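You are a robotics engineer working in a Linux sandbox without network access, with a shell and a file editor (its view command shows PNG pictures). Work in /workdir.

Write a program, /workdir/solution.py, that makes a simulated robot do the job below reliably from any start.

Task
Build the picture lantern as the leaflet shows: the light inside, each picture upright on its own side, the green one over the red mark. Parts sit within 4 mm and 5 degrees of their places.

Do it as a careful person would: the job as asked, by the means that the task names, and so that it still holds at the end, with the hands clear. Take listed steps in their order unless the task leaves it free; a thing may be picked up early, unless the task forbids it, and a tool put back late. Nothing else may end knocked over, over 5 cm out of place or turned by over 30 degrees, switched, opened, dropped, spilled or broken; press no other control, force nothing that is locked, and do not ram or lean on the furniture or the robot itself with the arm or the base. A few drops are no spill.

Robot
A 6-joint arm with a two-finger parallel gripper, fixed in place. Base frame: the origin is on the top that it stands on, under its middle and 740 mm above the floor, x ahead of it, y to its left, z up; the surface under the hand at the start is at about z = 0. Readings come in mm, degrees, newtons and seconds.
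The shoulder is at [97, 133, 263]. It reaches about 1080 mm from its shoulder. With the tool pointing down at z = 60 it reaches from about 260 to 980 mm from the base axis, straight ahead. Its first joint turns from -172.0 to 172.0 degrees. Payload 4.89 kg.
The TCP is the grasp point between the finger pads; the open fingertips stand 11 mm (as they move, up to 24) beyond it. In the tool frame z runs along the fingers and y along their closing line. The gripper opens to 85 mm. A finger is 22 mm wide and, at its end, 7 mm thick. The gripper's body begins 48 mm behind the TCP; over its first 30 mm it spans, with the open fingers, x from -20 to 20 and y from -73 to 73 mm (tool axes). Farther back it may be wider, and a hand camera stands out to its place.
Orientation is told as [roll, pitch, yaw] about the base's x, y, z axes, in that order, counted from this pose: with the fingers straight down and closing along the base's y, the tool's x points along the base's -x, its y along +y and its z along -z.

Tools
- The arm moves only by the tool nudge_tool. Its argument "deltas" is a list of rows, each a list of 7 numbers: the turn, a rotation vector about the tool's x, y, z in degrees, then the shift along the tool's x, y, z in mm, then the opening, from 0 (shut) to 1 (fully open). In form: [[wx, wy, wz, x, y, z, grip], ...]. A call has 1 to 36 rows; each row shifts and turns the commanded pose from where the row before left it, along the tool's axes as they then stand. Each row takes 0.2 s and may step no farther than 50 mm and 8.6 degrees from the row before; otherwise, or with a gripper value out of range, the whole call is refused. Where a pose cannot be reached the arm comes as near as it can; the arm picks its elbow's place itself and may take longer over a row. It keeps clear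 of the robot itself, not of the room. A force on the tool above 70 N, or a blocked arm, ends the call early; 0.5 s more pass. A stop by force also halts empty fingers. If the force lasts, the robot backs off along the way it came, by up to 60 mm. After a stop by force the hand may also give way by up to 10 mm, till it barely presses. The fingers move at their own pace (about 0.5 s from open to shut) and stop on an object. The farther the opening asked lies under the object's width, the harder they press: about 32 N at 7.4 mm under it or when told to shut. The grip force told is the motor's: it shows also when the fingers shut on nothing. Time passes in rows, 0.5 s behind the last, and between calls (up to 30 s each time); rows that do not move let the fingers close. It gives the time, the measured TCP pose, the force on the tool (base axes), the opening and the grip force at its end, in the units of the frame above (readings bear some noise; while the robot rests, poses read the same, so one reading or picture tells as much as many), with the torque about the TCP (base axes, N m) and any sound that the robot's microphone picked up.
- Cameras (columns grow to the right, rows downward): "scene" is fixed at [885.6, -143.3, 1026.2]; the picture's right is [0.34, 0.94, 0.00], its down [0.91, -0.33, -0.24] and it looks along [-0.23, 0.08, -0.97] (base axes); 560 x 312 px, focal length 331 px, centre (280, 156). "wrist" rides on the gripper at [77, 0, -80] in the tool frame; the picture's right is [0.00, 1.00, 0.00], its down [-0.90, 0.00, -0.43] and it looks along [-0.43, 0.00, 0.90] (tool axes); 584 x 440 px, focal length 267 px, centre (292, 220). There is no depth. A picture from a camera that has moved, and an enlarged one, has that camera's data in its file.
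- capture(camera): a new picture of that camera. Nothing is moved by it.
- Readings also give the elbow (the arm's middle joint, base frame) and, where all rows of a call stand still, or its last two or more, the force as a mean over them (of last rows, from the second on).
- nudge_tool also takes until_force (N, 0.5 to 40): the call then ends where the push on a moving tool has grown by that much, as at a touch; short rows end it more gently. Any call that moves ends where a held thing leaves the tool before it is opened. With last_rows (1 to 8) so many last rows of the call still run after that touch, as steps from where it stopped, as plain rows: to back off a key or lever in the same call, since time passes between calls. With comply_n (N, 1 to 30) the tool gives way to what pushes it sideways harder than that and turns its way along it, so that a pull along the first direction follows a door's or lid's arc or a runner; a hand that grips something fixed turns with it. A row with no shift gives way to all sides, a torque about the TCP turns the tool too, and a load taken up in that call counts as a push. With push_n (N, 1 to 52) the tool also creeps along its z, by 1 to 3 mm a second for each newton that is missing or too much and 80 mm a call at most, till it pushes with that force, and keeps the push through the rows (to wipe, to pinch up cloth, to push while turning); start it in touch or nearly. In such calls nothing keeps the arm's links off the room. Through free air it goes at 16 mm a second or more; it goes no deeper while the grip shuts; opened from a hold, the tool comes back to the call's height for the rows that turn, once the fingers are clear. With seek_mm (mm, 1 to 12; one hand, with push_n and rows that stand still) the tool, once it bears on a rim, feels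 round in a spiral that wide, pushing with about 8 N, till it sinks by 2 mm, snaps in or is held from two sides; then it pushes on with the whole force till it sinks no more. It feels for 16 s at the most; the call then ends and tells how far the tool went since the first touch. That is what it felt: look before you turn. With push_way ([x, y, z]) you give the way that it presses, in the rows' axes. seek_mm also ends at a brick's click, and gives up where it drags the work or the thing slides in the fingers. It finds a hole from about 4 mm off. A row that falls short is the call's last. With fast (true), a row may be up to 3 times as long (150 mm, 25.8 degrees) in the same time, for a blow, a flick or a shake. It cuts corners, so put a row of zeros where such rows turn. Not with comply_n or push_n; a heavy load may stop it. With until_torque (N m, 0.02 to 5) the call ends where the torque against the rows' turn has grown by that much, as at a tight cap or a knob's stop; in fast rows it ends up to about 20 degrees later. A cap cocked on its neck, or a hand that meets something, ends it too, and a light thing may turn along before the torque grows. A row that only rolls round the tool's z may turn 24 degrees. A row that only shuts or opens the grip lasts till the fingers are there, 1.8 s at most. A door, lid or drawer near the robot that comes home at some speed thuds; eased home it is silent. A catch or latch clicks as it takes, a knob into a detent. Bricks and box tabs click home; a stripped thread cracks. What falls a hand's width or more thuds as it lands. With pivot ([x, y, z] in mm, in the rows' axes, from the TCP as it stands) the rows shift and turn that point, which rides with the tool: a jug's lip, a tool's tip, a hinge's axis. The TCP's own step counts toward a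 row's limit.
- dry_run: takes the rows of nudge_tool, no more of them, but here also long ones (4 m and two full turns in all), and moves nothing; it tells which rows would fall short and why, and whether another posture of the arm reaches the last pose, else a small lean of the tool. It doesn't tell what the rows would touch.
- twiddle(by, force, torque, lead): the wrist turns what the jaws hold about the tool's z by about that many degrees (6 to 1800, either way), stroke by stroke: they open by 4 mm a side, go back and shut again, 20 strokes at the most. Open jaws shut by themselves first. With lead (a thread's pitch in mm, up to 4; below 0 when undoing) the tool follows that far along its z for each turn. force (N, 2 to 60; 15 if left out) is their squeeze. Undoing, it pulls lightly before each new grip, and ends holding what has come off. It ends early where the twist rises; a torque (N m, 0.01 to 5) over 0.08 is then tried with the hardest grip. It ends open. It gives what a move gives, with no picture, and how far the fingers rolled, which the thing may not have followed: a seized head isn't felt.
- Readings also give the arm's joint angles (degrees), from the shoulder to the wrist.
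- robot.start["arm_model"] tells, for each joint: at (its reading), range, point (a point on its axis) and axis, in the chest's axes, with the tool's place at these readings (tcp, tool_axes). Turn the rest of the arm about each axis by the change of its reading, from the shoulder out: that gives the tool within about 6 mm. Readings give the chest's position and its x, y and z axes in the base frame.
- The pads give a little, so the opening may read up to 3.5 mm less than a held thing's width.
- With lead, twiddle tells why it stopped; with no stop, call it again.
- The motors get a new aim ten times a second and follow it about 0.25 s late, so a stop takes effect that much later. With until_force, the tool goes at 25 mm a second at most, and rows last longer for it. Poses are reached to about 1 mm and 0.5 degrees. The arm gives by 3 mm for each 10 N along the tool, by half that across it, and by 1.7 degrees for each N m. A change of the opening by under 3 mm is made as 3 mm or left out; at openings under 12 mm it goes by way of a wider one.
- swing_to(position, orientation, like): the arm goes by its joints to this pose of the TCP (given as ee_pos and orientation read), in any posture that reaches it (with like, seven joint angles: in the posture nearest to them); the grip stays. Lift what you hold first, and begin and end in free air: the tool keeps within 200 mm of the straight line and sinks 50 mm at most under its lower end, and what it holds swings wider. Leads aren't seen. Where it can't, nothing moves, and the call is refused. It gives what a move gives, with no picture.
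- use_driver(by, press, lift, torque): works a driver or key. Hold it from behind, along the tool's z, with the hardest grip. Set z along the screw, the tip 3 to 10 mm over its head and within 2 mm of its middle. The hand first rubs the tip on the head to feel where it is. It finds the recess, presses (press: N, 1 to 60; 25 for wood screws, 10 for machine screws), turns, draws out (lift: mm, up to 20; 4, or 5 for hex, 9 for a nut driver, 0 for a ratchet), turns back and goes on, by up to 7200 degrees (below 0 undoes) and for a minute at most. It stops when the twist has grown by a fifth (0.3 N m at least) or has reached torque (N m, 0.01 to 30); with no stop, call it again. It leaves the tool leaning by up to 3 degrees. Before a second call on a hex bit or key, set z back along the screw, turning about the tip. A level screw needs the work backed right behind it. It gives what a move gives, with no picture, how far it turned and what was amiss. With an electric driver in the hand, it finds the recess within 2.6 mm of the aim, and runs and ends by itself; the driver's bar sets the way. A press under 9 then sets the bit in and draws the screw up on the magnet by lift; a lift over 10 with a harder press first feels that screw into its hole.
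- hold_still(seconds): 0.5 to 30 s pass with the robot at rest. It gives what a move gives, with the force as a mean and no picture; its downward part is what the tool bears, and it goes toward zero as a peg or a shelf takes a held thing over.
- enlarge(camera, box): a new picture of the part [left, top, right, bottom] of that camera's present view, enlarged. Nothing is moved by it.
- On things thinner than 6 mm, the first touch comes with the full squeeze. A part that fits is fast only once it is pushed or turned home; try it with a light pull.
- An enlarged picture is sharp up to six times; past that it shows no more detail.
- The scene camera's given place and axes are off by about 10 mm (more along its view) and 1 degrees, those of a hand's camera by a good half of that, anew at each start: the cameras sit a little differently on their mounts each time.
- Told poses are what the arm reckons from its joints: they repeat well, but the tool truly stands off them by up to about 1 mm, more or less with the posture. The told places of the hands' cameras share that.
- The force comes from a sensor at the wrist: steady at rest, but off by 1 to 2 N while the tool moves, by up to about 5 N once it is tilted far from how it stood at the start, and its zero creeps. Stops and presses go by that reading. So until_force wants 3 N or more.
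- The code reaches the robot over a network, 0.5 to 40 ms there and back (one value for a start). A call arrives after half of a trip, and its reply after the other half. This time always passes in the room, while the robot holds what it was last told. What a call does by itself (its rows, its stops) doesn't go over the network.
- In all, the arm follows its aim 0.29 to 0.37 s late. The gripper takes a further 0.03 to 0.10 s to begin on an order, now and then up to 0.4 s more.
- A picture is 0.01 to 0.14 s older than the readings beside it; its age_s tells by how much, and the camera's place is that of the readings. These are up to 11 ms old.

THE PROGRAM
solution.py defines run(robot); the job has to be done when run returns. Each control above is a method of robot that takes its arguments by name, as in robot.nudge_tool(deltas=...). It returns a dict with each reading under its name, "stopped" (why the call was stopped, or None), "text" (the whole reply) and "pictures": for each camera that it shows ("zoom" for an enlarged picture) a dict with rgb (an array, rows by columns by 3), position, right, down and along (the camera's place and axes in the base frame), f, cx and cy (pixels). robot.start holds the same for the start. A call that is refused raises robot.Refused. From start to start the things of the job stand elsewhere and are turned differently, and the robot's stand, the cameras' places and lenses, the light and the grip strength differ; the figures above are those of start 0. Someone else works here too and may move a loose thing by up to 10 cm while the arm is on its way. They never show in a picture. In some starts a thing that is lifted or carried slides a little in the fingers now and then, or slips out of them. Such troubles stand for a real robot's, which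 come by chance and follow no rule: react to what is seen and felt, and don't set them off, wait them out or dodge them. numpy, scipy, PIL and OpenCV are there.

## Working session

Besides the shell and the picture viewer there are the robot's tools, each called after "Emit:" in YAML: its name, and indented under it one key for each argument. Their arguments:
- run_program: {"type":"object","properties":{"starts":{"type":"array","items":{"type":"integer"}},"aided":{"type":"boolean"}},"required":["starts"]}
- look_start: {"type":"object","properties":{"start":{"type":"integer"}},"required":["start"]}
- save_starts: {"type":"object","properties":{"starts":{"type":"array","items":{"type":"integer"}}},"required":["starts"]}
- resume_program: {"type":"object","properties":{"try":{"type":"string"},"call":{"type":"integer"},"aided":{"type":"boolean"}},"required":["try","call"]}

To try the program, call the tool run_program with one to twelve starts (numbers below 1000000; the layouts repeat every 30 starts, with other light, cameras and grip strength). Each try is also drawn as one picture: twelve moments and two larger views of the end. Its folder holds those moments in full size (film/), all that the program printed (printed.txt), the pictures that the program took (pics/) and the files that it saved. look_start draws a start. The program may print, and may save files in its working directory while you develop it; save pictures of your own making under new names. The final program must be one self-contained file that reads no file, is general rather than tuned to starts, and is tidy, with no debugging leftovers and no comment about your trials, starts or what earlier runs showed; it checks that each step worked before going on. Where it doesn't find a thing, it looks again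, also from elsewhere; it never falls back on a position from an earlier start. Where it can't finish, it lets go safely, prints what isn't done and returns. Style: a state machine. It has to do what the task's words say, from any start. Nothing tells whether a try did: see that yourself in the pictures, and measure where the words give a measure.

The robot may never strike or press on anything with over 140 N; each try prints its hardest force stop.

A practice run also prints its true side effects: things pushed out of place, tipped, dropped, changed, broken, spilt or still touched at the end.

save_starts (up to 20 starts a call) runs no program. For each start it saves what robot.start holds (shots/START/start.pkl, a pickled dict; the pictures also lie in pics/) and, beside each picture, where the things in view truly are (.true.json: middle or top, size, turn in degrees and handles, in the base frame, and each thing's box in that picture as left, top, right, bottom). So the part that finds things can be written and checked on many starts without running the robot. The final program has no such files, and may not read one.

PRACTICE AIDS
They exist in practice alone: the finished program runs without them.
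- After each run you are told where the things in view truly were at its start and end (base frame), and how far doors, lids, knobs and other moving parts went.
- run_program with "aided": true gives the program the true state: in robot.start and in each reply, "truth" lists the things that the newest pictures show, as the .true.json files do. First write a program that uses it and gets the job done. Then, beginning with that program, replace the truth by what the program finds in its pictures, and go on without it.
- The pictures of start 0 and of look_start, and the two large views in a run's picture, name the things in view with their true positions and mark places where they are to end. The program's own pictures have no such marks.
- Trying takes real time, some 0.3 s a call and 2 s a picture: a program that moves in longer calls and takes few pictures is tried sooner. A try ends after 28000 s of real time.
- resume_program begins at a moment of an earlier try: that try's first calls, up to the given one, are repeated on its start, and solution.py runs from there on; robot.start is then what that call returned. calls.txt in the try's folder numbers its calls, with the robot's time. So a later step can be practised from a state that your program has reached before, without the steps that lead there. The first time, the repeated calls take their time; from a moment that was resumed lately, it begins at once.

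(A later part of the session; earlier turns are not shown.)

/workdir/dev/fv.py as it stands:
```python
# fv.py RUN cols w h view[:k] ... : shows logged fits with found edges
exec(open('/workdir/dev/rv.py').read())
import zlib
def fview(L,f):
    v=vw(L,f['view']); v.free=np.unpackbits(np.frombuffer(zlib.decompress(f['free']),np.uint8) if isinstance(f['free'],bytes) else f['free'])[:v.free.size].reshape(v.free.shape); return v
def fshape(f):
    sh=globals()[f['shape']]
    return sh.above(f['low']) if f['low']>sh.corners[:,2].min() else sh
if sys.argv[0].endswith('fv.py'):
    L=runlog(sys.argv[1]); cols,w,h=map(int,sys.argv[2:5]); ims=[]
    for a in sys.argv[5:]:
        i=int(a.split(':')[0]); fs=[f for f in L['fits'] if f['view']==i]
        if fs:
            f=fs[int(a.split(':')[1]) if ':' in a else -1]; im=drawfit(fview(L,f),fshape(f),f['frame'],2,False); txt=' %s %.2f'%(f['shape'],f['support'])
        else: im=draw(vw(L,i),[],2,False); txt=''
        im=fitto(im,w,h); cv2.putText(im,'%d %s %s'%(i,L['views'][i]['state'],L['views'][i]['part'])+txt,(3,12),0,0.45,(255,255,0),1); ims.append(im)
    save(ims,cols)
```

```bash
            match = fit([(view, part.showing(guess)) for view in views], guess, (4, 4, 4, 4, 4, 4), 4,
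                        pivot=guess @ pose(part.shape.middle))
            score = standing_out(views, part.shape, match.frame[None])[0]
            matches.append(replace(match, merit=match.merit + score, support=match.support * (score > 0.25)))
        return best(matches)

    # ---- one part after another

    def choose(self):
        self.part = next((part for part in self.scene.parts if part.bearer is not self.scene.base), None)
        if self.part is None:
            return State.RETURN_LEAFLET
        return State.SEARCH if self.part.local is None else State.APPROACH

    def approach(self):
        """Brings the open hand right over the part, looking again after each move."""
        part, arm = self.part, self.arm
        self.grip = self.plan.grasp(part, self.failed)
        if self.grip is None:
            raise Trouble('there is no way to take it')
        arm.asked_opening = self.grip.opening
        tool = part.frame @ self.grip.local
        up = way_out(tool)
        arm.move(*self.plan.route(shifted(tool, up * max(OVER_PARTS - tool[2, 3], 55))))
        for _ in range(3):
            if not self.sight():
                return State.SEARCH
            self.goal = part.frame @ self.grip.local
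            way = arm.place - place_of(self.goal)
            if length(np.cross(way, up)) > 8 or length(unscrew(inverse(arm.pose) @ self.goal)[3:]) > 6:
                return State.APPROACH
            if way @ up < 100:
                return State.GRASP
            if arm.steer(shifted(self.goal, up * 60), 8, speed=50):
                self.failed[self.grip] += 1
                raise Trouble('the hand met something on its way down')
        raise Trouble('the hand did not get over it')

    def sight(self):
        """Measures the part from above; tells whether it was found."""
        part, scene = self.part, self.scene
        if part.bearer is scene.tray:
            before = part.frame
            view = self.eye.look(np.vstack([part.solid, scene.tray.solid]), 10)
            if not self.track(scene.tray, view):
                return False
            if length(place_of(part.frame) - place_of(before)) > 10:
                return True
            sights = [(scene.hiding(view, part, scene.base), part.showing(part.frame))]
            match = best(fit(sights, part.frame @ pose(roll=lean), (1.5, 1.5, 0.3, 1, 0.5, 1), 2)
                         for lean in (span(5, 1.7) if part.kind is PICTURES else (0,)))
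        else:
            sights = [(scene.hiding(self.eye.look(part.solid, 25), part, scene.base), part.showing(part.frame))]
            spread = (3, 3, 1, 0.5, 0.5, 2) if part.shape.lies else (5, 5, 3, 0, 0, 3 * (part.kind is ROOFS))
            match = best(fit(sights, part.frame, spread, error, pivot=pose(carry(part.frame, part.shape.middle)))
                         for error in (2, 7))
        if match.holds(0.5 if part.kind is POSTS else 0.62, 0.2):
            part.put(match.frame, part.bearer)
            return True
        return False

    def grasp(self):
        part, arm, grip = self.part, self.arm, self.grip
        up = way_out(self.goal)
        self.failed[grip] += 1
        arm.move(shifted(self.goal, up * (up @ (arm.place - place_of(self.goal)))), speed=50)
        if arm.steer(shifted(self.goal, up * 12), 6, speed=25):
            raise Trouble('the fingers met something')
        if grip.sideways:
            self.feel_for_ground(up)
        elif arm.steer(self.goal, 6):
            raise Trouble('the fingers met something')
        arm.set_opening(0)
        if not self.holding():
            raise Trouble('it is not between the fingers')
        self.failed[grip] -= 1
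        part.origin = part.frame
        part.put(part.frame, arm)
        part.local = self.taken = self.centred(part.local)
        arm.shift(Z * 25, speed=40)
        return State.CARRY

    def feel_for_ground(self, up):
        """Takes the fingertips down to what the part lies on, and back by as much as they advance in shutting."""
        arm, grip = self.arm, self.grip
        arm.steer(shifted(self.goal, -5 * up), 4, speed=6)
        if (arm.place - place_of(self.goal)) @ up > grip.width * 0 + 3:
            raise Trouble('the fingers met something')
        arm.shift(-arm.aim[:3, 2] * (fingertip_reach(grip.width) - fingertip_reach(grip.opening)), speed=20)

    def centred(self, local):
        """The part's pose in the hand once the fingers have centred it and, if it has flat sides, squared it."""
        if self.part.shape.lies:
            face = local[:3, np.abs(local[1, :3]).argmax()]
            local = screw(np.r_[0, 0, 0, np.degrees(np.cross(face * np.sign(face[1]), Y))]) @ local
        return shifted(local, -Y * carry(local, Z * self.grip.local[2, 3])[1])

    def holding(self):
        return self.arm.asked_opening == 0 and max(1, self.grip.width - 4) < self.arm.opening < self.grip.width + 4

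    def carry(self):
        """Takes the part to the base, and measures both."""
        part, arm, base = self.part, self.arm, self.scene.base
        choice = self.plan.seat(part, self.grip)
        if choice is None:
            return State.LAY_DOWN
        seat, self.stop = choice
        tool = base.frame @ seat @ inverse(part.local)
        height = self.plan.clear_height(tool)
        tool = self.eye.lined_up(lifted(tool, height), carry(base.frame, Z * 26), part.kind.slant)
        arm.travel(arm.drawn_in(tool), height, speed=150)
        before = base.frame
        if not self.track(base, self.eye.look(base.solid, 15)):
            raise Trouble('the base is not in sight')
        if length(place_of(base.frame) - place_of(before)) > 10:
            return State.CARRY
        self.measure_held()
        self.goal = base.frame @ seat @ inverse(part.local)
        return State.SEAT

    def measure_held(self):
        """Finds how the part hangs in the fingers, in which it may have slid."""
        part, arm = self.part, self.arm
        if not self.holding():
            raise Trouble('it has left the fingers')
        sights = [(self.eye.look(np.vstack([part.solid, part.solid - 25 * Z]), 6, self.grip.width > 10), part.shape)]
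        spread = (2, 1, 2, 1.5, 3, 1.5) if self.grip.sideways else (1.5, 1, 2, 0.5, 0.5 + (part.kind is not LIGHTS) / 2, 0.5)
        matches = [fit(sights, shifted(arm.pose @ self.taken, -slide * Z), spread, 3, pivot=arm.pose)
                   for slide in np.arange(0, 28, 4)]
        matches[0].merit += 0.04
        match = best(matches)
        if match.holds(0.6, 0.2):
            part.put(match.frame, arm)

    def seat(self):
        """Feels the part down into its seat; after a miss it aims a little to one side."""
        part, arm = self.part, self.arm
        aside = unit(np.cross(self.goal[:3, 1], Z)), self.goal[:3, 1], Z
        goal = shifted(self.goal, SEAT_AIMS[self.troubles[State.SEAT, part] % len(SEAT_AIMS)] @ aside)
        foot, entry = place_of(part.local), part.kind.entry
        arm.move(lifted(goal, arm.place[2]), speed=100)
        for height, speed in ((entry + 16, 50), (entry + 6, 20), (entry - 4, 10)):
            if arm.steer(shifted(goal, Z * height), 6, speed, foot):
                break
        else:
            arm.feel(-Z * (entry - 4 - (self.stop or -6)), 9, speed=15)
        short = (carry(arm.pose, foot) - carry(goal, foot))[2] - self.stop
        slid = length(foot) - length(place_of(self.taken))
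        if not self.holding() or short < -3.5 or (short > 3.5 and short + slid > part.kind.play):
            raise Trouble('it stopped %.0f mm over its seat' % short)
        part.put(self.goal @ part.local)
        self.let_go()
        return State.CHECK

    def let_go(self):
        self.arm.set_opening(self.grip.opening)
        self.arm.shift(way_out(self.arm.aim) * 35, speed=50)
        self.arm.rise(self.plan.clear_height())

    def check(self):
        """Looks whether the part sits in its place."""
        part, arm, base = self.part, self.arm, self.scene.base
        if self.grip.sideways:
            arm.move(hand_pose(arm.place, arm.angles(arm.aim)[0]))
        view = self.eye.look(np.vstack([part.solid, base.solid]), 10)
        match = fit([(view, part.showing(part.frame))], part.frame, (2, 2, 2, 1, 1, 1), 3)
        if not (match.holds(0.5, 0.2) and self.scene.sits(part, match.frame)):
            print('CHECK (%s): it may not be in its place' % part.name)
            return State.SEARCH
        part.put(base.frame @ part.seat, base)
        return State.CHOOSE

    def lay_down(self):
        """Lays a part that can't be seated as it is held on the bare table, to take it anew."""
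        self.set_down(self.plan.resting_place(self.part, self.grip, self.bare_spots))
        return State.APPROACH

    def set_down(self, frame):
        part, arm = self.part, self.arm
        goal = frame @ inverse(part.local)
        arm.move(*self.plan.route(lifted(goal, self.plan.clear_height(goal))), speed=150)
        if not arm.steer(shifted(goal, Z * 15), 6, speed=50):
            arm.steer(shifted(goal, -Z * 5), 4, speed=8)
        if not self.holding() or arm.place[2] > goal[2, 3] + 20:
            raise Trouble('it did not get down')
        part.put(shifted(frame, at_height(arm.place - place_of(goal), 0)))
        self.let_go()

    def recover(self):
        """Gets the hand clear after a trouble, and goes on with what it holds or without."""
        part, arm = self.part, self.arm
        if part.bearer is arm and self.holding():
            arm.rise(self.plan.clear_height(), speed=50)
            return State.CARRY
        if part.bearer is not self.scene.tray:
            self.forget()
        if self.grip and arm.asked_opening == 0:
            arm.set_opening(self.grip.opening)
        arm.rise(self.plan.clear_height(), speed=50)
        return State.CHOOSE

    def give_up(self):
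        """Puts back what the hand holds, and gets the hand clear."""
        part, arm = self.part, self.arm
        if part and part.bearer is arm and self.holding() and self.troubles[State.GIVE_UP, part] < 2:
            self.set_down(part.origin)
        arm.rise(self.plan.clear_height(), speed=50)
        return State.RETURN_LEAFLET


def run(robot):
    Builder(robot).run()
E
python3 - <<'E'
p='/workdir/src/c_vision.py'; s=open(p).read()
s=s.replace('''    def look(self, points=None''','''    def lined_up(self, tool, target, slant):
        """The tool pose, moved level and square to its closing line until the camera sees the target at this slant."""
        normal = tool[:3, :3] @ (np.cos(np.radians(slant)), 0, np.sin(np.radians(slant)))
        way = np.cross(tool[:3, 1], Z)
        return shifted(tool, way * (normal @ (target - carry(tool, place_of(self.seat)))) / (normal @ way))

    def look(self, points=None''')
open(p,'w').write(s)
p='/workdir/src/d_things.py'; s=open(p).read()
s=s.replace('''class Thing:''','''def marked_side(view, frame):
    """The base's pose, turned so that the red mark is on its own side, or None if no mark shows."""
    turned = [frame @ pose(yaw=yaw) for yaw in (0, 90, 180, 270)]
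    redness = [np.mean(view.colours(carry(each, RED_MARK)) @ RED) for each in turned]
    return turned[int(np.argmax(redness))] if max(redness) > np.median(redness) + 0.4 else None


def against_tray(view, frame, points):
    """The colours at points over the tray, compared with its own."""
    return view.colours(carry(frame, points)) - np.median(view.colours(carry(frame, TRAY.inner)), 0)


def bears_posts(view, frame):
    shafts = np.vstack([carry(holder, grid((0,), (0,), (60, 85, 110))) for holder in POST_HOLDERS])
    return np.mean(against_tray(view, frame, shafts).max(1) < -0.4) > 0.7


def slots_by_colour(view, frame):
    """The tray's slot for each picture, or None if the colours don't tell."""
    face = grid(span(24, 6), (0,), np.arange(40, 80, 5))
    tints = np.array([against_tray(view, frame, carry(slot, face)).mean(0) for slot in PANEL_SLOTS])
    tints -= tints.mean(1, keepdims=True)
    hues = np.array([hue for _, hue, _ in SIDES.values()], float)
    likeness = hues @ tints.T / np.outer(np.linalg.norm(hues, axis=1), np.linalg.norm(tints, axis=1) + 0.05)
    pictures, slots = linear_sum_assignment(likeness, maximize=True)
    return [PANEL_SLOTS[slot] for slot in slots] if likeness[pictures, slots].min() > 0.4 else None


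def bare_spots(view, around):
    """Places within easy reach where the view shows nothing but table, as it does around the base."""
    table = np.median(view.colours(around + circle(115, 0)) @ GREY)
    spots = around + grid(span(400, 40), span(400, 40), (0,))
    spots = spots[np.abs(np.linalg.norm(spots, axis=1) - 620) < 170]
    points = spots[:, None] + np.vstack([circle(radius, 0) for radius in (10, 30, 50, 70, 85)])
    bare = view.shows(points) & (np.abs(view.colours(points) @ GREY - table) < 0.2)
    return list(spots[bare.mean(1) > 0.98])


class Thing:''')
open(p,'w').write(s)
p='/workdir/src/f_task.py'; s=open(p).read()
s=s.replace("grip.width * 0 + 3","3")
open(p,'w').write(s)

p='/workdir/dev/hooks.py'; s=open(p).read()
s=s.replace("([b.leaflet,b.base,b.tray]+b.parts if b else [])","(b.scene.known() if b else [])")
s=s.replace("""    def __getattr__(s,name):
        f=getattr(s.r,name)
        def g(**k):
            r=f(**k); s.n+=1
""","""    def __getattr__(s,name):
        f=getattr(s.r,name)
        def g(**k):
            b=_NOW['b']; forced=False
            if name=='nudge_tool' and _NOW['state']=='CARRY' and len(k['deltas'])>12 and b.part.name in _DROP and not b.grip.sideways:
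                _DROP.remove(b.part.name); n=int(_RNG.integers(6,min(15,len(k['deltas'])-2))); forced=True
                rows=[list(x) for x in k['deltas'][:n+3]]
                for x in rows[n-3:]: x[6]=max(12.5,b.grip.width+4)/85
                k=dict(deltas=rows)
            r=f(**k); s.n+=1
            if forced: r=dict(r,stopped='forced drop'); b.arm.asked_opening=b.grip.opening
""")
s=s.replace("_QUIET=[0]","_QUIET=[0]; _DROP=[]; _RNG=None; _FORCE=0; _RESUME=None")
s=s.replace("""        _say(st.name,_NOW['part'],'call',self.robot.n)
""","""        _say(st.name,_NOW['part'],'call',self.robot.n)
        if st.name in ('SEARCH','RECOVER','APPROACH','CARRY','LAY_DOWN'): _LOG.setdefault('snaps',{}).setdefault(self.robot.n,(st.name,_snap(self)))
""")
s=s.replace("""        return r
    setattr(Builder""","""        if st.name=='APPROACH' and self.grip and self.grip.sideways: _say('  grip',place_of(self.grip.local),'slant in part %.0f'%slant_of(self.grip.local),'slant %.0f twist %.0f'%(slant_of(self.arm.aim),self.arm.twist(self.arm.aim)))
        if st.name=='SEARCH' and self.part.local is not None: _say('  found',carry(self.part.frame,self.part.shape.middle),'axis',self.part.frame[:3,2].round(2).tolist(),'spots',len(self.bare_spots),'truth',[t['centre'] for t in _NOW['truth'] or [] if length(t['centre']-carry(self.part.frame,self.part.shape.middle))<25])
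        return r
    setattr(Builder""")
s=s.replace("def run(robot):","""def _snap(b):
    w={t.name:(t.local,getattr(t.bearer,'name','hand' if t.bearer else None),getattr(t,'origin',None)) for t in [b.scene.leaflet,b.scene.base,b.scene.tray]+b.scene.parts}
    return dict(world=w,mount=b.eye.mount,seat=b.eye.seat,shift=b.leaflet_shift.copy(),part=b.part.name,grip=b.grip and b.grip in b.part.kind.grasps and vars(b.grip),taken=b.taken,lost_at=b.lost_at,spots=b.bare_spots,asked=b.arm.asked_opening,start={k:b.robot.start[k] for k in('arm_model','chest position')})
def _restore(b,s):
    ts={t.name:t for t in [b.scene.leaflet,b.scene.base,b.scene.tray]+b.scene.parts}; ts['hand']=b.arm
    for n,(l,br,o) in s['world'].items(): ts[n].local,ts[n].bearer,ts[n].origin=l,ts.get(br),o
    b.eye.mount,b.eye.seat,b.eye.doubt,b.leaflet_shift,b.part=s['mount'],s['seat'],1.0,s['shift'],ts[s['part']]
    b.grip=Grasp(**s['grip']) if s['grip'] else None
    b.taken,b.lost_at,b.bare_spots,b.arm.asked_opening=s['taken'],s['lost_at'],s['spots'],s['asked']
def run(robot):
    global _RNG
    _RNG=np.random.default_rng(_FORCE+int(abs(sum(robot.start['ee_pos']))*10)+int(robot.start.get('pictures',{}).get('wrist',dict(rgb=np.zeros(1)))['rgb'].sum()))
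    if _FORCE: _DROP.extend(_forced(_RNG))
    if _RESUME:
        import base64
        call,(state,snap)=pickle.loads(base64.b64decode(_RESUME)); spy=_Spy(robot); spy.n=call
        spy.start=dict(robot.start,**snap['start']); spy.start['pictures']=robot.capture(camera='wrist')['pictures']; spy.n+=1; spy.start['stopped']=None
        b=Builder(spy); _restore(b,snap); _NOW['b']=b; first=[State[state]]
        b.find_leaflet=lambda: first[0]
        if _UNTIL:
            ch=b.choose
            b.choose=lambda: State.DONE if b.part.bearer is b.scene.base else ch()
    else:
        b=Builder(_Spy(robot)); _NOW['b']=b""")
s=s.replace("    b=Builder(_Spy(robot)); _NOW['b']=b\n    try","    try")
s=s.replace("_RESUME=None","_RESUME=None; _UNTIL=True")
s=s.replace("def _name(shape)","def _forced(r): return ['post %d'%r.integers(1,5)]+['%s picture'%c for c in r.permutation(list(SIDES))[:2]]\ndef _name(shape)")
s=s.replace("""    m=_best(ms)
""","""    m=_best(ms)
    if not hasattr(m,'info'): m.info=next(x for x in _ALL[::-1] if x['frame'] is m.frame)
""").replace("    if not _QUIET[0] and pivot is None: _line(m)","    _ALL.append(m.info); del _ALL[:-200]\n    if not _QUIET[0] and pivot is None: _line(m)").replace("_QUIET=[0];","_QUIET=[0]; _ALL=[];")
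open(p,'w').write(s)
E
cat > dev/resume.py <<'E'
# resume.py RUN CALL : builds solution.py that resumes from the snapshot at CALL
import pickle,sys,base64,os,numpy as np
run,call=sys.argv[1],int(sys.argv[2]); L=pickle.load(open('/workdir/runs/%s/log.pkl'%run,'rb'))
if 'snaps' in L: st=L['snaps'][call]
else:
    e=next(v for v in L['views'][::-1] if v['state']=='RECOVER'); W=e['world']; s0=pickle.load(open('/workdir/shots/%d/start.pkl'%(int(run.split('start')[1])%30),'rb'))
    w={n:(f if b is None else np.linalg.inv(W[b][0])@f,b,None) for n,(f,b) in W.items()}
    w[e['part']]=(None,None,W[e['part']][0])
    exec(open('/workdir/dev/load.py').read())
    seat=inverse(e['tool'])@View(dict(e['pic'],rgb=np.zeros((9,9,3)))).told
    st=('SEARCH',dict(world=w,mount=e['mount'],seat=seat,shift=np.zeros(3),part=e['part'],grip=None,taken=None,lost_at=(e['tool'][:3,3]*2+W[e['part']][0][:3,3])/3,spots=[],asked=16,start={k:s0[k] for k in('arm_model','chest position')}))
open('/workdir/dev/extra.py','w').write('_RESUME=%r\n'%base64.b64encode(pickle.dumps((call,st)))+('_UNTIL=False\n' if len(sys.argv)>3 else ''))
os.system('/workdir/dev/build.sh dev/extra.py')
E
grep -n "^RECOVER" runs/015_start4[2467]/trace.txt; python3 dev/resume.py 015_start42 218; python3 -c "
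exec(open('dev/load.py').read())
print([round(fingertip_reach(o),1) for o in (0,3,16,20,40,50,70,78,85)])"; sed -n 216,220p runs/015_start42/calls.txt | cut -c1-150
```

```text
runs/015_start42/trace.txt:321:RECOVER green picture call 218
runs/015_start44/trace.txt:224:RECOVER blue picture call 147
runs/015_start46/trace.txt:103:RECOVER post 1 call 61
runs/015_start46/trace.txt:294:RECOVER yellow picture call 199
runs/015_start47/trace.txt:103:RECOVER post 1 call 60
1688 solution.py
[24.0, 24.1, 24.3, 24.2, 22.5, 21.0, 16.3, 13.7, 11.0]
216 345.1 s nudge_tool
217 345.1 s dry_run
218 347.8 s nudge_tool
219 347.8 s capture
220 348.9 s nudge_tool
```

Emit:
resume_program:
  try: "015_start42"
  call: 218
  aided: true

```text
start 42: the program ran to its end; ended at 432 s after 56 calls; force stops 0; side effects: none; picture: runs/016_start42/film.png
truly, at the start (base frame, mm): lantern base middle [549.0, 47.0, 17.0], turned 72.0 degrees; puck light middle [737.0, -21.0, 13.0], turned 93.0 degrees; lantern roof middle [363.0, -211.0, 34.0], turned 54.0 degrees; grooved post middle [661.0, 210.0, 64.0], turned 43.0 degrees; picture panel middle [794.0, 303.0, 49.0], turned 43.0 degrees; grooved post middle [703.0, 249.0, 64.0], turned 43.0 degrees; picture panel middle [857.0, 235.0, 49.0], turned 43.0 degrees; grooved post middle [722.0, 144.0, 64.0], turned 43.0 degrees; picture panel middle [763.0, 336.0, 49.0], turned 43.0 degrees; grooved post middle [765.0, 183.0, 64.0], turned 43.0 degrees; picture panel middle [824.0, 270.0, 49.0], turned 43.0 degrees; lantern panel tray middle [761.0, 241.0, 11.0], turned 43.0 degrees; leaflet middle [329.0, 195.0, 133.0], turned 51.0 degrees
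truly, at the end (base frame, mm): lantern base middle [549.0, 47.0, 17.0], turned 72.0 degrees; puck light middle [548.0, 48.0, 39.0], turned 90.0 degrees; lantern roof middle [363.0, -211.0, 34.0], turned 54.0 degrees; grooved post middle [578.0, -9.0, 66.0], turned -18.0 degrees; picture panel middle [506.0, 62.0, 71.0], turned -108.0 degrees; grooved post middle [605.0, 76.0, 66.0], turned -18.0 degrees; picture panel middle [535.0, 5.0, 71.0], turned -18.0 degrees; grooved post middle [492.0, 18.0, 66.0], turned -108.0 degrees; picture panel middle [562.0, 91.0, 71.0], turned -18.0 degrees; grooved post middle [520.0, 104.0, 66.0], turned 72.0 degrees; picture panel middle [670.0, 13.0, 2.0], turned -135.0 degrees; lantern panel tray middle [762.0, 240.0, 11.0], turned 43.0 degrees; lantern roof tray middle [389.0, -175.0, 5.0], turned 54.0 degrees
CARRY (green picture): a move ended early (out of reach)
CARRY (green picture): a move ended early (out of reach)
CARRY (green picture): a move ended early (out of reach)
CARRY (green picture): a move ended early (out of reach)
CARRY (green picture): a move ended early (out of reach)
CARRY (green picture): a move ended early (out of reach)
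CARRY (green picture): a move ended early (out of reach)
CARRY (green picture): a move ended early (out of reach)
Not done: green picture, roof.
calls 274 pictures 10 real s 96
```

```bash
cd /workdir && head -42 runs/016_start42/trace.txt | cut -c1-260; python3 dev/fv2.py 4 480 362 016_start42:{1,2,3,4,5,6,7,8}
```

```text
SEARCH green picture call 219
  #221 21 rows  [521.  224.8 513. ] [  0.3  -3.9 -40.2] F [ 0.6 -0.3  0.1] op 85.3 t 353  
    fit v1 BASE seen 0.39 sup 0.67 mer 0.44 d [ 1.4  2.   0.   0.   0.  -0.1] at [546.5  48.4   0. ] yaw 72.1 tilt 0.0
    fit v1 TRAY seen 1.00 sup 1.00 mer 0.95 d [-1.1  2.   0.   0.   0.  -0.1] at [759.2 240.6   0. ] yaw 42.9 tilt 0.0
  #224 11 rows  [783.  281.5 408. ] [  -0.1    0.  -103.4] F [ 0.3 -0.3  0.2] op 85.3 t 356  
  #227 17 rows  [695.7 205.8 408.5] [0.1 0.  6.4] F [ 0.5 -0.6 -0.2] op 85.3 t 360  
  #230 17 rows  [797.  149.8 408.4] [  0.2   0.  116.4] F [-0.4  0.1  0. ] op 85.3 t 364  
    fit v2 PANEL seen 1.00 sup 1.00 mer 1.80 d [-0.5 -1.4 -0.5  0.2  0.5 -0.5] at [637.3  42.2  -1.9] yaw 46.3 tilt 89.2
      merits 1.79 1.80 1.49 1.80 1.48 1.80 1.80 1.48 1.79 1.48 1.80 1.47 0.04 0.59
  #233 10 rows  [670.3   4.3 196.3] [ 0.2  0.1 98.4] F [ 0.4  0.3 -0.2] op 85.3 t 369  
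  #236 17 rows  [663.5  12.7 196.6] [  0.    0.  -11.5] F [0.2 0.  0. ] op 85.3 t 374  
  #239 17 rows  [673.2  16.6 196.7] [  -0.2    0.  -121.5] F [0.2 0.4 0.2] op 85.3 t 378  
    fit v5 PANEL seen 1.00 sup 1.00 mer 1.82 d [ 0.8 -0.6  0.5 -0.4 -1.1 -0.1] at [637.4  43.3   2.2] yaw 46.3 tilt 90.4
      merits 1.39 1.39 1.80 1.81 1.81 1.80 1.81 1.82 1.37 1.81 1.38 1.36 0.00 0.01
  found [669.9  12.2   2. ] axis [0.72, -0.69, -0.01] spots 1 truth [[671.0, 13.0, 2.0]]
APPROACH green picture call 240
  #242 15 rows  [693.1 -12.3 174.8] [  0.8  45.4 -43. ] F [1.5 0.3 1.6] op 85.3 t 384  
    fit v8 PANEL seen 1.00 sup 1.00 mer 0.94 d [ 0.9 -0.5 -0.2  0.1  0.2 -0.1] at [638.3  42.9   2.2] yaw 46.2 tilt 90.5
      merits 0.94 0.94
  #244 10 rows 8 [693.7 -11.9  77.8] [  0.7  45.4 -43. ] F [ 2.5 -1.1  1.5] op 85.3 t 388  
    fit v9 PANEL seen 1.00 sup 1.00 mer 0.94 d [ 0.5 -0.6 -0.3 -0.1  0.1  0. ] at [638.8  42.2   1.9] yaw 46.3 tilt 90.6
      merits 0.94 0.94
  grip [ 0.  17.  78.7] slant in part 45 slant 45 twist 17
GRASP green picture call 245
  #246 2 rows  [695.  -12.4  78. ] [  0.4  45.7 -43.3] F [ 1.9 -1.3  1.7] op 85.3 t 390  
  #247 10 rows 6 [695.4 -12.8  29.5] [  0.3  45.7 -43.3] F [ 1.6 -0.6  2.7] op 85.3 t 392  
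  #248 14 rows 4 [695.6 -12.8  15.5] [  0.2  45.7 -43.4] F [ 2.4 -0.5  3.1] op 85.3 t 396 stopped in row 14: the force on the tool changed by as much as was asked; the commanded pose now lies on the row's line, as far along as the tool got 
  #249 2 rows  [696.6 -14.2  17.5] [  0.3  45.7 -43.3] F [ 2.7 -0.7  1.8] op 85.3 t 397  
  #250 1 rows  [696.7 -14.3  17.7] [  0.3  45.7 -43.4] F [2.6 0.  2.8] op 78.0 t 398  
  #251 5 rows  [696.7 -14.   42.7] [  0.3  45.7 -43.3] F [ 2.6 -0.7  1. ] op 78.0 t 400  
CARRY green picture call 251
  #253 23 rows  [399.1  95.9 230.7] [  0.2 -40.7 -19.2] F [-1.1  2.2 -3.2] op 78.0 t 405  out of reach, approached as far as the arm can: row 21 (row 21: the arm would meet the robot's body; short by 3.0 mm and 1.0 degrees)
  !! Trouble('a move ended early (out of reach)')
RECOVER green picture call 253
  #254 2 rows  [399.3  95.6 232. ] [  0.2 -40.6 -19.2] F [-0.4  2.1 -3.7] op 78.0 t 406  
CARRY green picture call 254
  #256 2 rows  [399.3  95.6 232. ] [  0.2 -40.6 -19.2] F [-0.6  1.8 -3.6] op 78.0 t 407  out of reach, approached as far as the arm can: row 1 (row 1: the arm would meet the robot's body; short by 17.0 mm and 4.0 degrees)
  !! Trouble('a move ended early (out of reach)')
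RECOVER green picture call 256
CARRY green picture call 256
  #258 2 rows  [399.3  95.6 232. ] [  0.2 -40.6 -19.2] F [-0.9  1.6 -3.5] op 78.0 t 408  out of reach, approached as far as the arm can: row 1 (row 1: the arm would meet the robot's body; short by 17.0 mm and 4.0 degrees)
  !! Trouble('a move ended early (out of reach)')
```

View /workdir/dev/m.png

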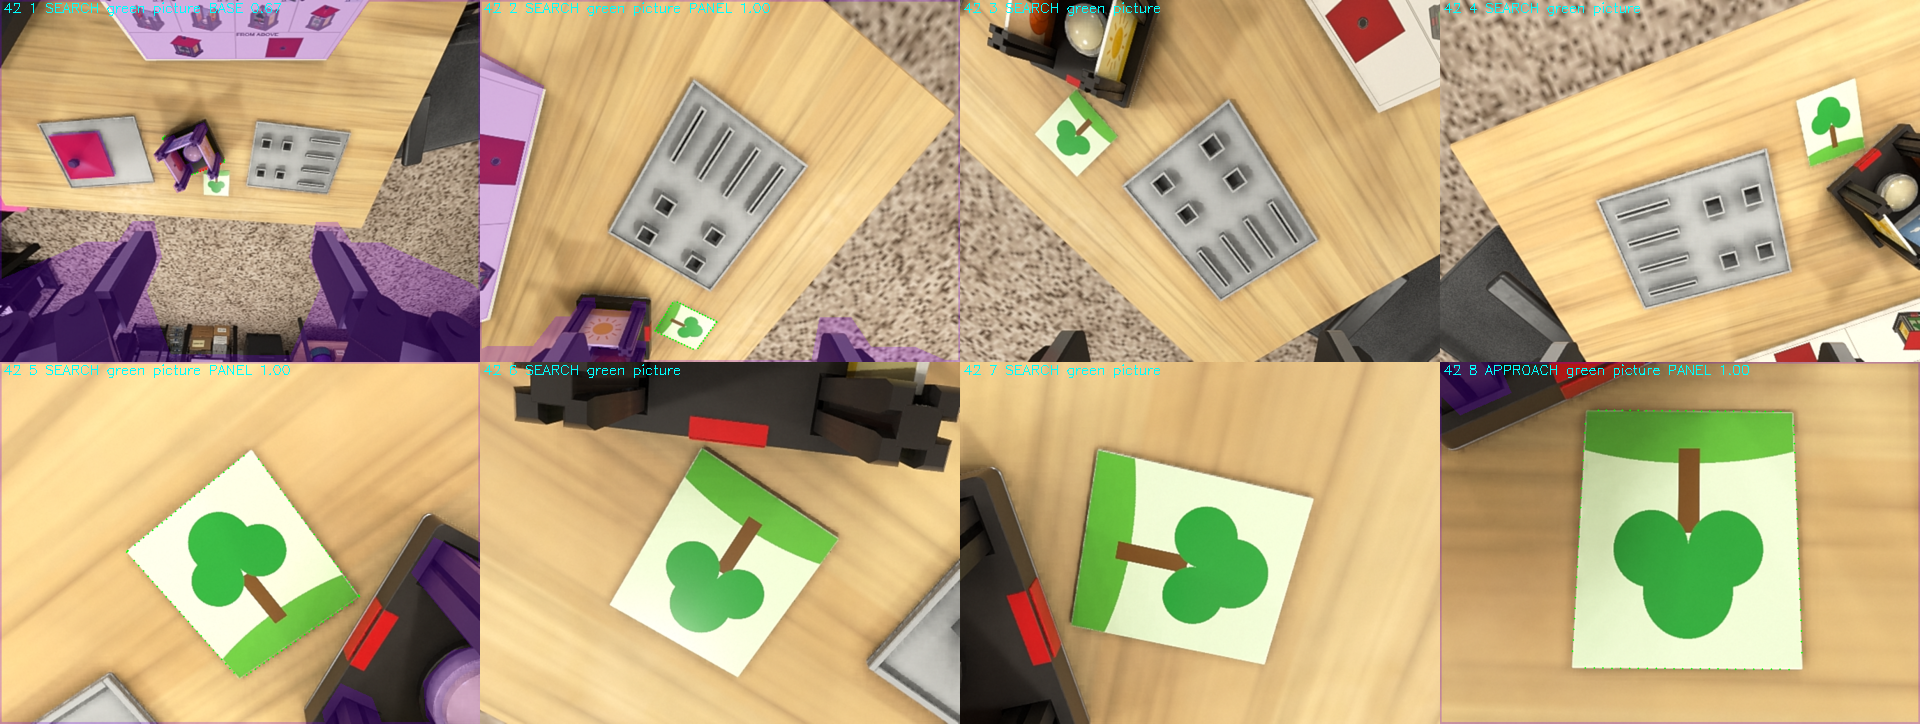

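```bash
cd /workdir && wc -l src/*.py dev/hooks.py && cat dev/build.sh && cat src/a_head.py src/b_arm.py
```

```text
  145 src/a_head.py
  191 src/b_arm.py
  398 src/c_vision.py
  222 src/d_things.py
  114 src/e_plan.py
  511 src/f_task.py
  106 dev/hooks.py
 1687 total
#!/bin/sh
cd /workdir
if [ "$1" = final ]; then cat src/*.py > solution.py; else cat src/*.py dev/hooks.py $1 > solution.py; fi
python3 -m py_compile solution.py && wc -l solution.py
"""Builds the picture lantern: light, four posts, four pictures, roof.

Lengths are in mm and angles in degrees. Poses are 4 x 4 matrices.
"""
import copy
import itertools
from collections import Counter
from dataclasses import dataclass, replace
from enum import Enum, auto

import cv2
import numpy as np
from scipy.ndimage import gaussian_filter1d, maximum_filter1d
from scipy.optimize import linear_sum_assignment
from scipy.spatial.transform import Rotation

X, Y, Z = np.eye(3)
FINGERS_DOWN = np.diag([-1.0, 1.0, -1.0, 1.0])
FULL_OPENING = 85.0


class Trouble(Exception):
    """A step did not work out."""


# ---------------------------------------------------------------- geometry

def pose(at=(0, 0, 0), yaw=0.0, pitch=0.0, roll=0.0):
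    result = np.eye(4)
    result[:3, :3] = Rotation.from_euler('ZYX', [yaw, pitch, roll], degrees=True).as_matrix()
    result[:3, 3] = at
    return result


def hand_pose(at, yaw, pitch=0.0, roll=0.0):
    return pose(at, yaw, pitch, roll) @ FINGERS_DOWN


def screw(values):
    """The pose made of a shift and a rotation vector."""
    result = np.eye(4)
    result[:3, :3] = cv2.Rodrigues(np.radians(np.asarray(values[3:6], float)))[0]
    result[:3, 3] = values[:3]
    return result


def screws(values):
    """A stack of poses, from rows of a shift and a rotation vector."""
    result = np.tile(np.eye(4), (len(values), 1, 1))
    result[:, :3, :3] = Rotation.from_rotvec(values[:, 3:], degrees=True).as_matrix()
    result[:, :3, 3] = values[:, :3]
    return result


def unscrew(frame):
    return np.r_[frame[:3, 3], Rotation.from_matrix(frame[:3, :3]).as_rotvec(degrees=True)]


def inverse(frame):
    return np.linalg.inv(frame)


def carry(frame, points):
    return np.asarray(points) @ frame[:3, :3].T + frame[:3, 3]


def carry_each(frames, points):
    return points @ frames[:, :3, :3].swapaxes(1, 2) + frames[:, None, :3, 3]


def shifted(frame, by):
    result = frame.copy()
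    result[:3, 3] += by
    return result


def lifted(frame, height):
    return shifted(frame, Z * (height - frame[2, 3]))


def place_of(frame):
    return frame[:3, 3].copy()


def yaw_of(frame):
    return np.degrees(np.arctan2(frame[1, 0], frame[0, 0]))


def tilt_of(frame):
    return np.degrees(np.arccos(np.clip(frame[2, 2], -1, 1)))


def heading(angle):
    return np.array([np.cos(np.radians(angle)), np.sin(np.radians(angle)), 0.0])


def bearing(vector):
    return np.degrees(np.arctan2(vector[1], vector[0]))


def nearest(angle, to, period=360.0):
    return to + (angle - to + period / 2) % period - period / 2


def at_height(point, height):
    return np.array([point[0], point[1], height], float)


def upright(frame, height=0.0):
    return pose(at_height(place_of(frame), height), yaw_of(frame))


def length(vector):
    return float(np.linalg.norm(vector))


def unit(vector):
    return vector / length(vector)


def grid(*axes):
    return np.stack(np.meshgrid(*axes, indexing='ij'), -1).reshape(-1, len(axes)).astype(float)


def span(reach, step):
    count = int(np.ceil(reach / step))
    return np.arange(-count, count + 1) * float(step)


def block(half_x, half_y, low, high):
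    return grid((-half_x, half_x), (-half_y, half_y), (low, high))


def gap(boxes, others, most=20.0):
    """How far apart two sets of boxes are at least, up to most; each box is given by its corners as in block."""
    apart = np.maximum(boxes.min(1)[:, None] - others.max(1), others.min(1) - boxes.max(1)[:, None]).max(2)
    pairs = [side[index] for side, index in zip((boxes, others), np.nonzero(apart < most))]
    edges = [side[:, (4, 2, 1)] - side[:, :1] for side in pairs]
    axes = np.hstack(edges + [np.cross(edges[0][:, :, None], edges[1][:, None]).reshape(-1, 9, 3)])
    sizes = np.linalg.norm(axes, axis=2)
    first, second = (side @ axes.swapaxes(1, 2) for side in pairs)
    along = np.maximum(first.min(1) - second.max(1), second.min(1) - first.max(1)) / np.maximum(sizes, 1e-3)
    return np.where(sizes > 1e-3, along, -np.inf).max(1).min(initial=most)


# --------------------------------------------------------------------- arm

def fingertip_reach(opening):
    """How far the fingertips, which swing on links, stand beyond the TCP."""
    return float(np.sqrt(57.0 ** 2 - (opening / 2 - 5.9) ** 2) - 32.7)


def hand_solids(opening, margin=0.0):
    """Convex pieces that cover the gripper in a picture, in the tool frame."""
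    inner, tip = opening / 2 - margin, fingertip_reach(opening) + margin
    solids = [block(38, 45, -100, -62 + margin)]
    for side in (-1, 1):
        pad = grid((-12, 12), (inner, opening / 2 + 9 + margin), (tip, tip - 40))
        links = np.vstack([grid((-14, 14), (inner + 5, opening / 2 + 21 + margin), (tip - 18,)),
                           grid((-20, 20), (inner + 2, opening / 2 + 33 + margin), (tip - 44,)),
                           grid((-20, 20), (5, 75), (-65,))])
        solids += [pad * (1, side, 1), links * (1, side, 1)]
    return solids


def hand_boxes(opening):
    """Boxes that hold the gripper and its camera, in the tool frame."""
    half, tip = opening / 2, fingertip_reach(opening)
    finger = [grid((-11, 11), (half, half + 8), (-48, tip)), grid((-14, 14), (half + 5, half + 20), (-48, tip - 18)),
              grid((-20, 20), (0, half + 32), (-48, min(tip - 42, -24)))]
    body = [block(20, 73, -78, -48), block(45, 73, -200, -78), grid((0, 100), (-30, 30), (-130, -60))]
    return np.array(finger + [box * (1, -1, 1) for box in finger] + body)


class Arm:
    """Moves the tool to poses in the base frame and keeps the newest readings."""

    ROW_TIME = 0.2
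    ROWS_PER_CALL = 36
    TURN_PER_ROW = 7.5
    MOST_TWIST = 165.0
    TOOL_LENGTH = 242.0
    WRIST_OFFSET = 100.0
    STRETCH = 808.0  # of upper arm and forearm, with the elbow still a little bent

    def __init__(self, robot):
        self.robot = robot
        points = np.array(robot.start['arm_model']['point'], float)
        axes = np.array(robot.start['arm_model']['axis'], float)
        self.shoulder = points[0] + robot.start['chest position']
        self.sideways = (points[-1] - points[0]) @ axes[1]
        self.take(robot.start)
        self.aim = self.pose.copy()
        self.asked_opening = FULL_OPENING

    def take(self, reply):
        roll, pitch, yaw = reply['orientation']
        self.pose = hand_pose(reply['ee_pos'], yaw, pitch, roll)
        self.opening = reply['opening']
        self.force = np.array(reply['force'], float)
        self.text = reply['text']
        self.stopped = reply['stopped']

    @property
    def place(self):
        return place_of(self.pose)

    @property
    def frame(self):
        return self.pose

    def swing(self, tool):
        """The first joint's angle with the tool at this pose."""
        wrist = carry(tool, -self.TOOL_LENGTH * Z) - self.shoulder
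        return bearing(wrist) - np.degrees(np.arcsin(min(1.0, self.sideways / length(wrist[:2]))))

    def angles(self, tool):
        """Yaw, pitch and roll; the yaw is counted so that the wrist stays within its range."""
        angles = Rotation.from_matrix((tool @ FINGERS_DOWN)[:3, :3]).as_euler('ZYX', degrees=True)
        angles[0] = nearest(angles[0], self.swing(tool))
        return angles

    def wrist(self, tool):
        """The frame at the tool's root, with x towards the forearm's end and y along the elbow's axis."""
        across = heading(self.swing(tool) + 90)
        back = unit(np.cross(across, tool[:3, 2]))
        frame = pose(carry(tool, -self.TOOL_LENGTH * Z))
        frame[:3, :3] = np.column_stack([back, across, np.cross(back, across)])
        return frame

    def twist(self, tool):
        """How far the last joint is turned from the middle of its range."""
        return np.degrees(np.arccos(np.clip(self.wrist(tool)[:3, 0] @ tool[:3, 0], -1, 1)))

    def overreach(self, tool):
        """How much too far from the shoulder the pose is."""
        forearm = carry(self.wrist(tool), (self.WRIST_OFFSET, -self.sideways, 0)) - self.shoulder
        return length(forearm[:2]) - np.sqrt(self.STRETCH ** 2 - forearm[2] ** 2)

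    def drawn_in(self, tool):
        """The pose, moved towards the shoulder as far as it takes to reach it."""
        return shifted(tool, -heading(self.swing(tool)) * max(0, self.overreach(tool)))

    def boxes(self, tool, opening):
        """Boxes that hold the hand and the wrist."""
        joints = [block(55, 55, -55, 55), grid((45, 155), (-self.sideways - 50, 55), (-55, 55))]
        return np.vstack([carry(tool, hand_boxes(opening)), carry(self.wrist(tool), joints)])

    def path(self, start, goal, speed):
        first, last = self.angles(start), self.angles(goal)
        way = place_of(goal) - place_of(start)
        turn = max(length(last - first), length(unscrew(inverse(start) @ goal)[3:]))
        count = max(1, int(np.ceil(max(length(way) / (speed * self.ROW_TIME), turn / self.TURN_PER_ROW))))
        weights = np.ones(count)
        if count > 1 and speed > 60:
            weights = np.r_[0.5, np.ones(count - 1), 0.5]
        return [hand_pose(place_of(start) + share * way, *(first + share * (last - first)))
                for share in np.cumsum(weights) / weights.sum()]

    def rows(self, poses):
        steps = [unscrew(inverse(before) @ after) for before, after in zip([self.aim] + poses, poses)]
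        return [[float(v) for v in (*step[3:], *step[:3], self.asked_opening / FULL_OPENING)] for step in steps]

    def send(self, poses, **options):
        """Runs one call through these poses; tells whether it ran to its end."""
        start = self.aim
        self.take(self.robot.nudge_tool(deltas=self.rows(poses), **options))
        miss = unscrew(inverse(poses[-1]) @ self.pose)
        if self.stopped and "on the row's line" in self.stopped:
            way = place_of(poses[-1]) - place_of(start)
            self.aim = shifted(start, way * ((self.place - place_of(start)) @ way) / max(way @ way, 1e-9))
        elif self.stopped or 'out of reach' in self.text or length(miss[:3]) > 12 or length(miss[3:]) > 3:
            self.aim = self.pose.copy()
        else:
            free = length(self.force) < 3.5
            self.aim = poses[-1] @ screw(miss * (0.15 if free else 0.0))
            return True
        return False

    def reaches(self, *goals):
        """Whether the arm can go by way of these poses."""
        if max(map(self.twist, goals)) > self.MOST_TWIST:
            return False
        poses = []
        for start, goal in zip((self.aim,) + goals, goals):
            poses += self.path(start, goal, 500)[::-6][::-1]
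        try:
            return 'every row is in reach' in self.robot.dry_run(deltas=self.rows(poses))['text']
        except self.robot.Refused:
            return False

    def move(self, *goals, speed=200.0):
        """Goes through free air by way of these poses, and comes to rest."""
        poses = []
        for start, goal in zip((self.aim,) + goals, goals):
            poses += self.path(start, goal, speed)
        poses.append(goals[-1])
        for first in range(0, len(poses), self.ROWS_PER_CALL):
            if not self.send(poses[first:first + self.ROWS_PER_CALL]):
                raise Trouble('a move ended early (%s)' % (self.stopped or 'out of reach'))

    def route(self, goal, height):
        """The way up to a clear height, across, and down to the goal."""
        if length((place_of(goal) - self.place)[:2]) < 25 and length(self.angles(goal) - self.angles(self.aim)) < 15:
            return [goal]
        return [self.drawn_in(lifted(end, height)) for end in (self.aim, goal) if end[2, 3] < height - 1] + [goal]

    def travel(self, goal, height, speed=200.0):
        self.move(*self.route(goal, height), speed=speed)

    def shift(self, by, speed=100.0):
        self.move(shifted(self.aim, by), speed=speed)

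    def rise(self, height, speed=150.0):
        if self.aim[2, 3] < height - 1:
            self.move(self.drawn_in(lifted(self.aim, height)), speed=speed)

    def feel(self, by, force, speed=20.0):
        """Goes straight on until it meets this force; tells whether it met it."""
        poses = self.path(self.aim, shifted(self.aim, by), speed)
        for first in range(0, len(poses), self.ROWS_PER_CALL):
            if not self.send(poses[first:first + self.ROWS_PER_CALL], until_force=force):
                if self.stopped and 'as much as was asked' in self.stopped:
                    return True
                raise Trouble('a move ended early (%s)' % (self.stopped or 'out of reach'))
        return False

    def steer(self, goal, force, speed=20.0, point=(0, 0, 0)):
        """Feels its way towards the goal, without turning, so that a point of the tool gets to its place there."""
        return self.feel(carry(goal, point) - carry(self.pose, point), force, speed)

    def set_opening(self, opening):
        self.asked_opening = float(np.clip(opening, 0, FULL_OPENING))
        self.send([self.aim])
```

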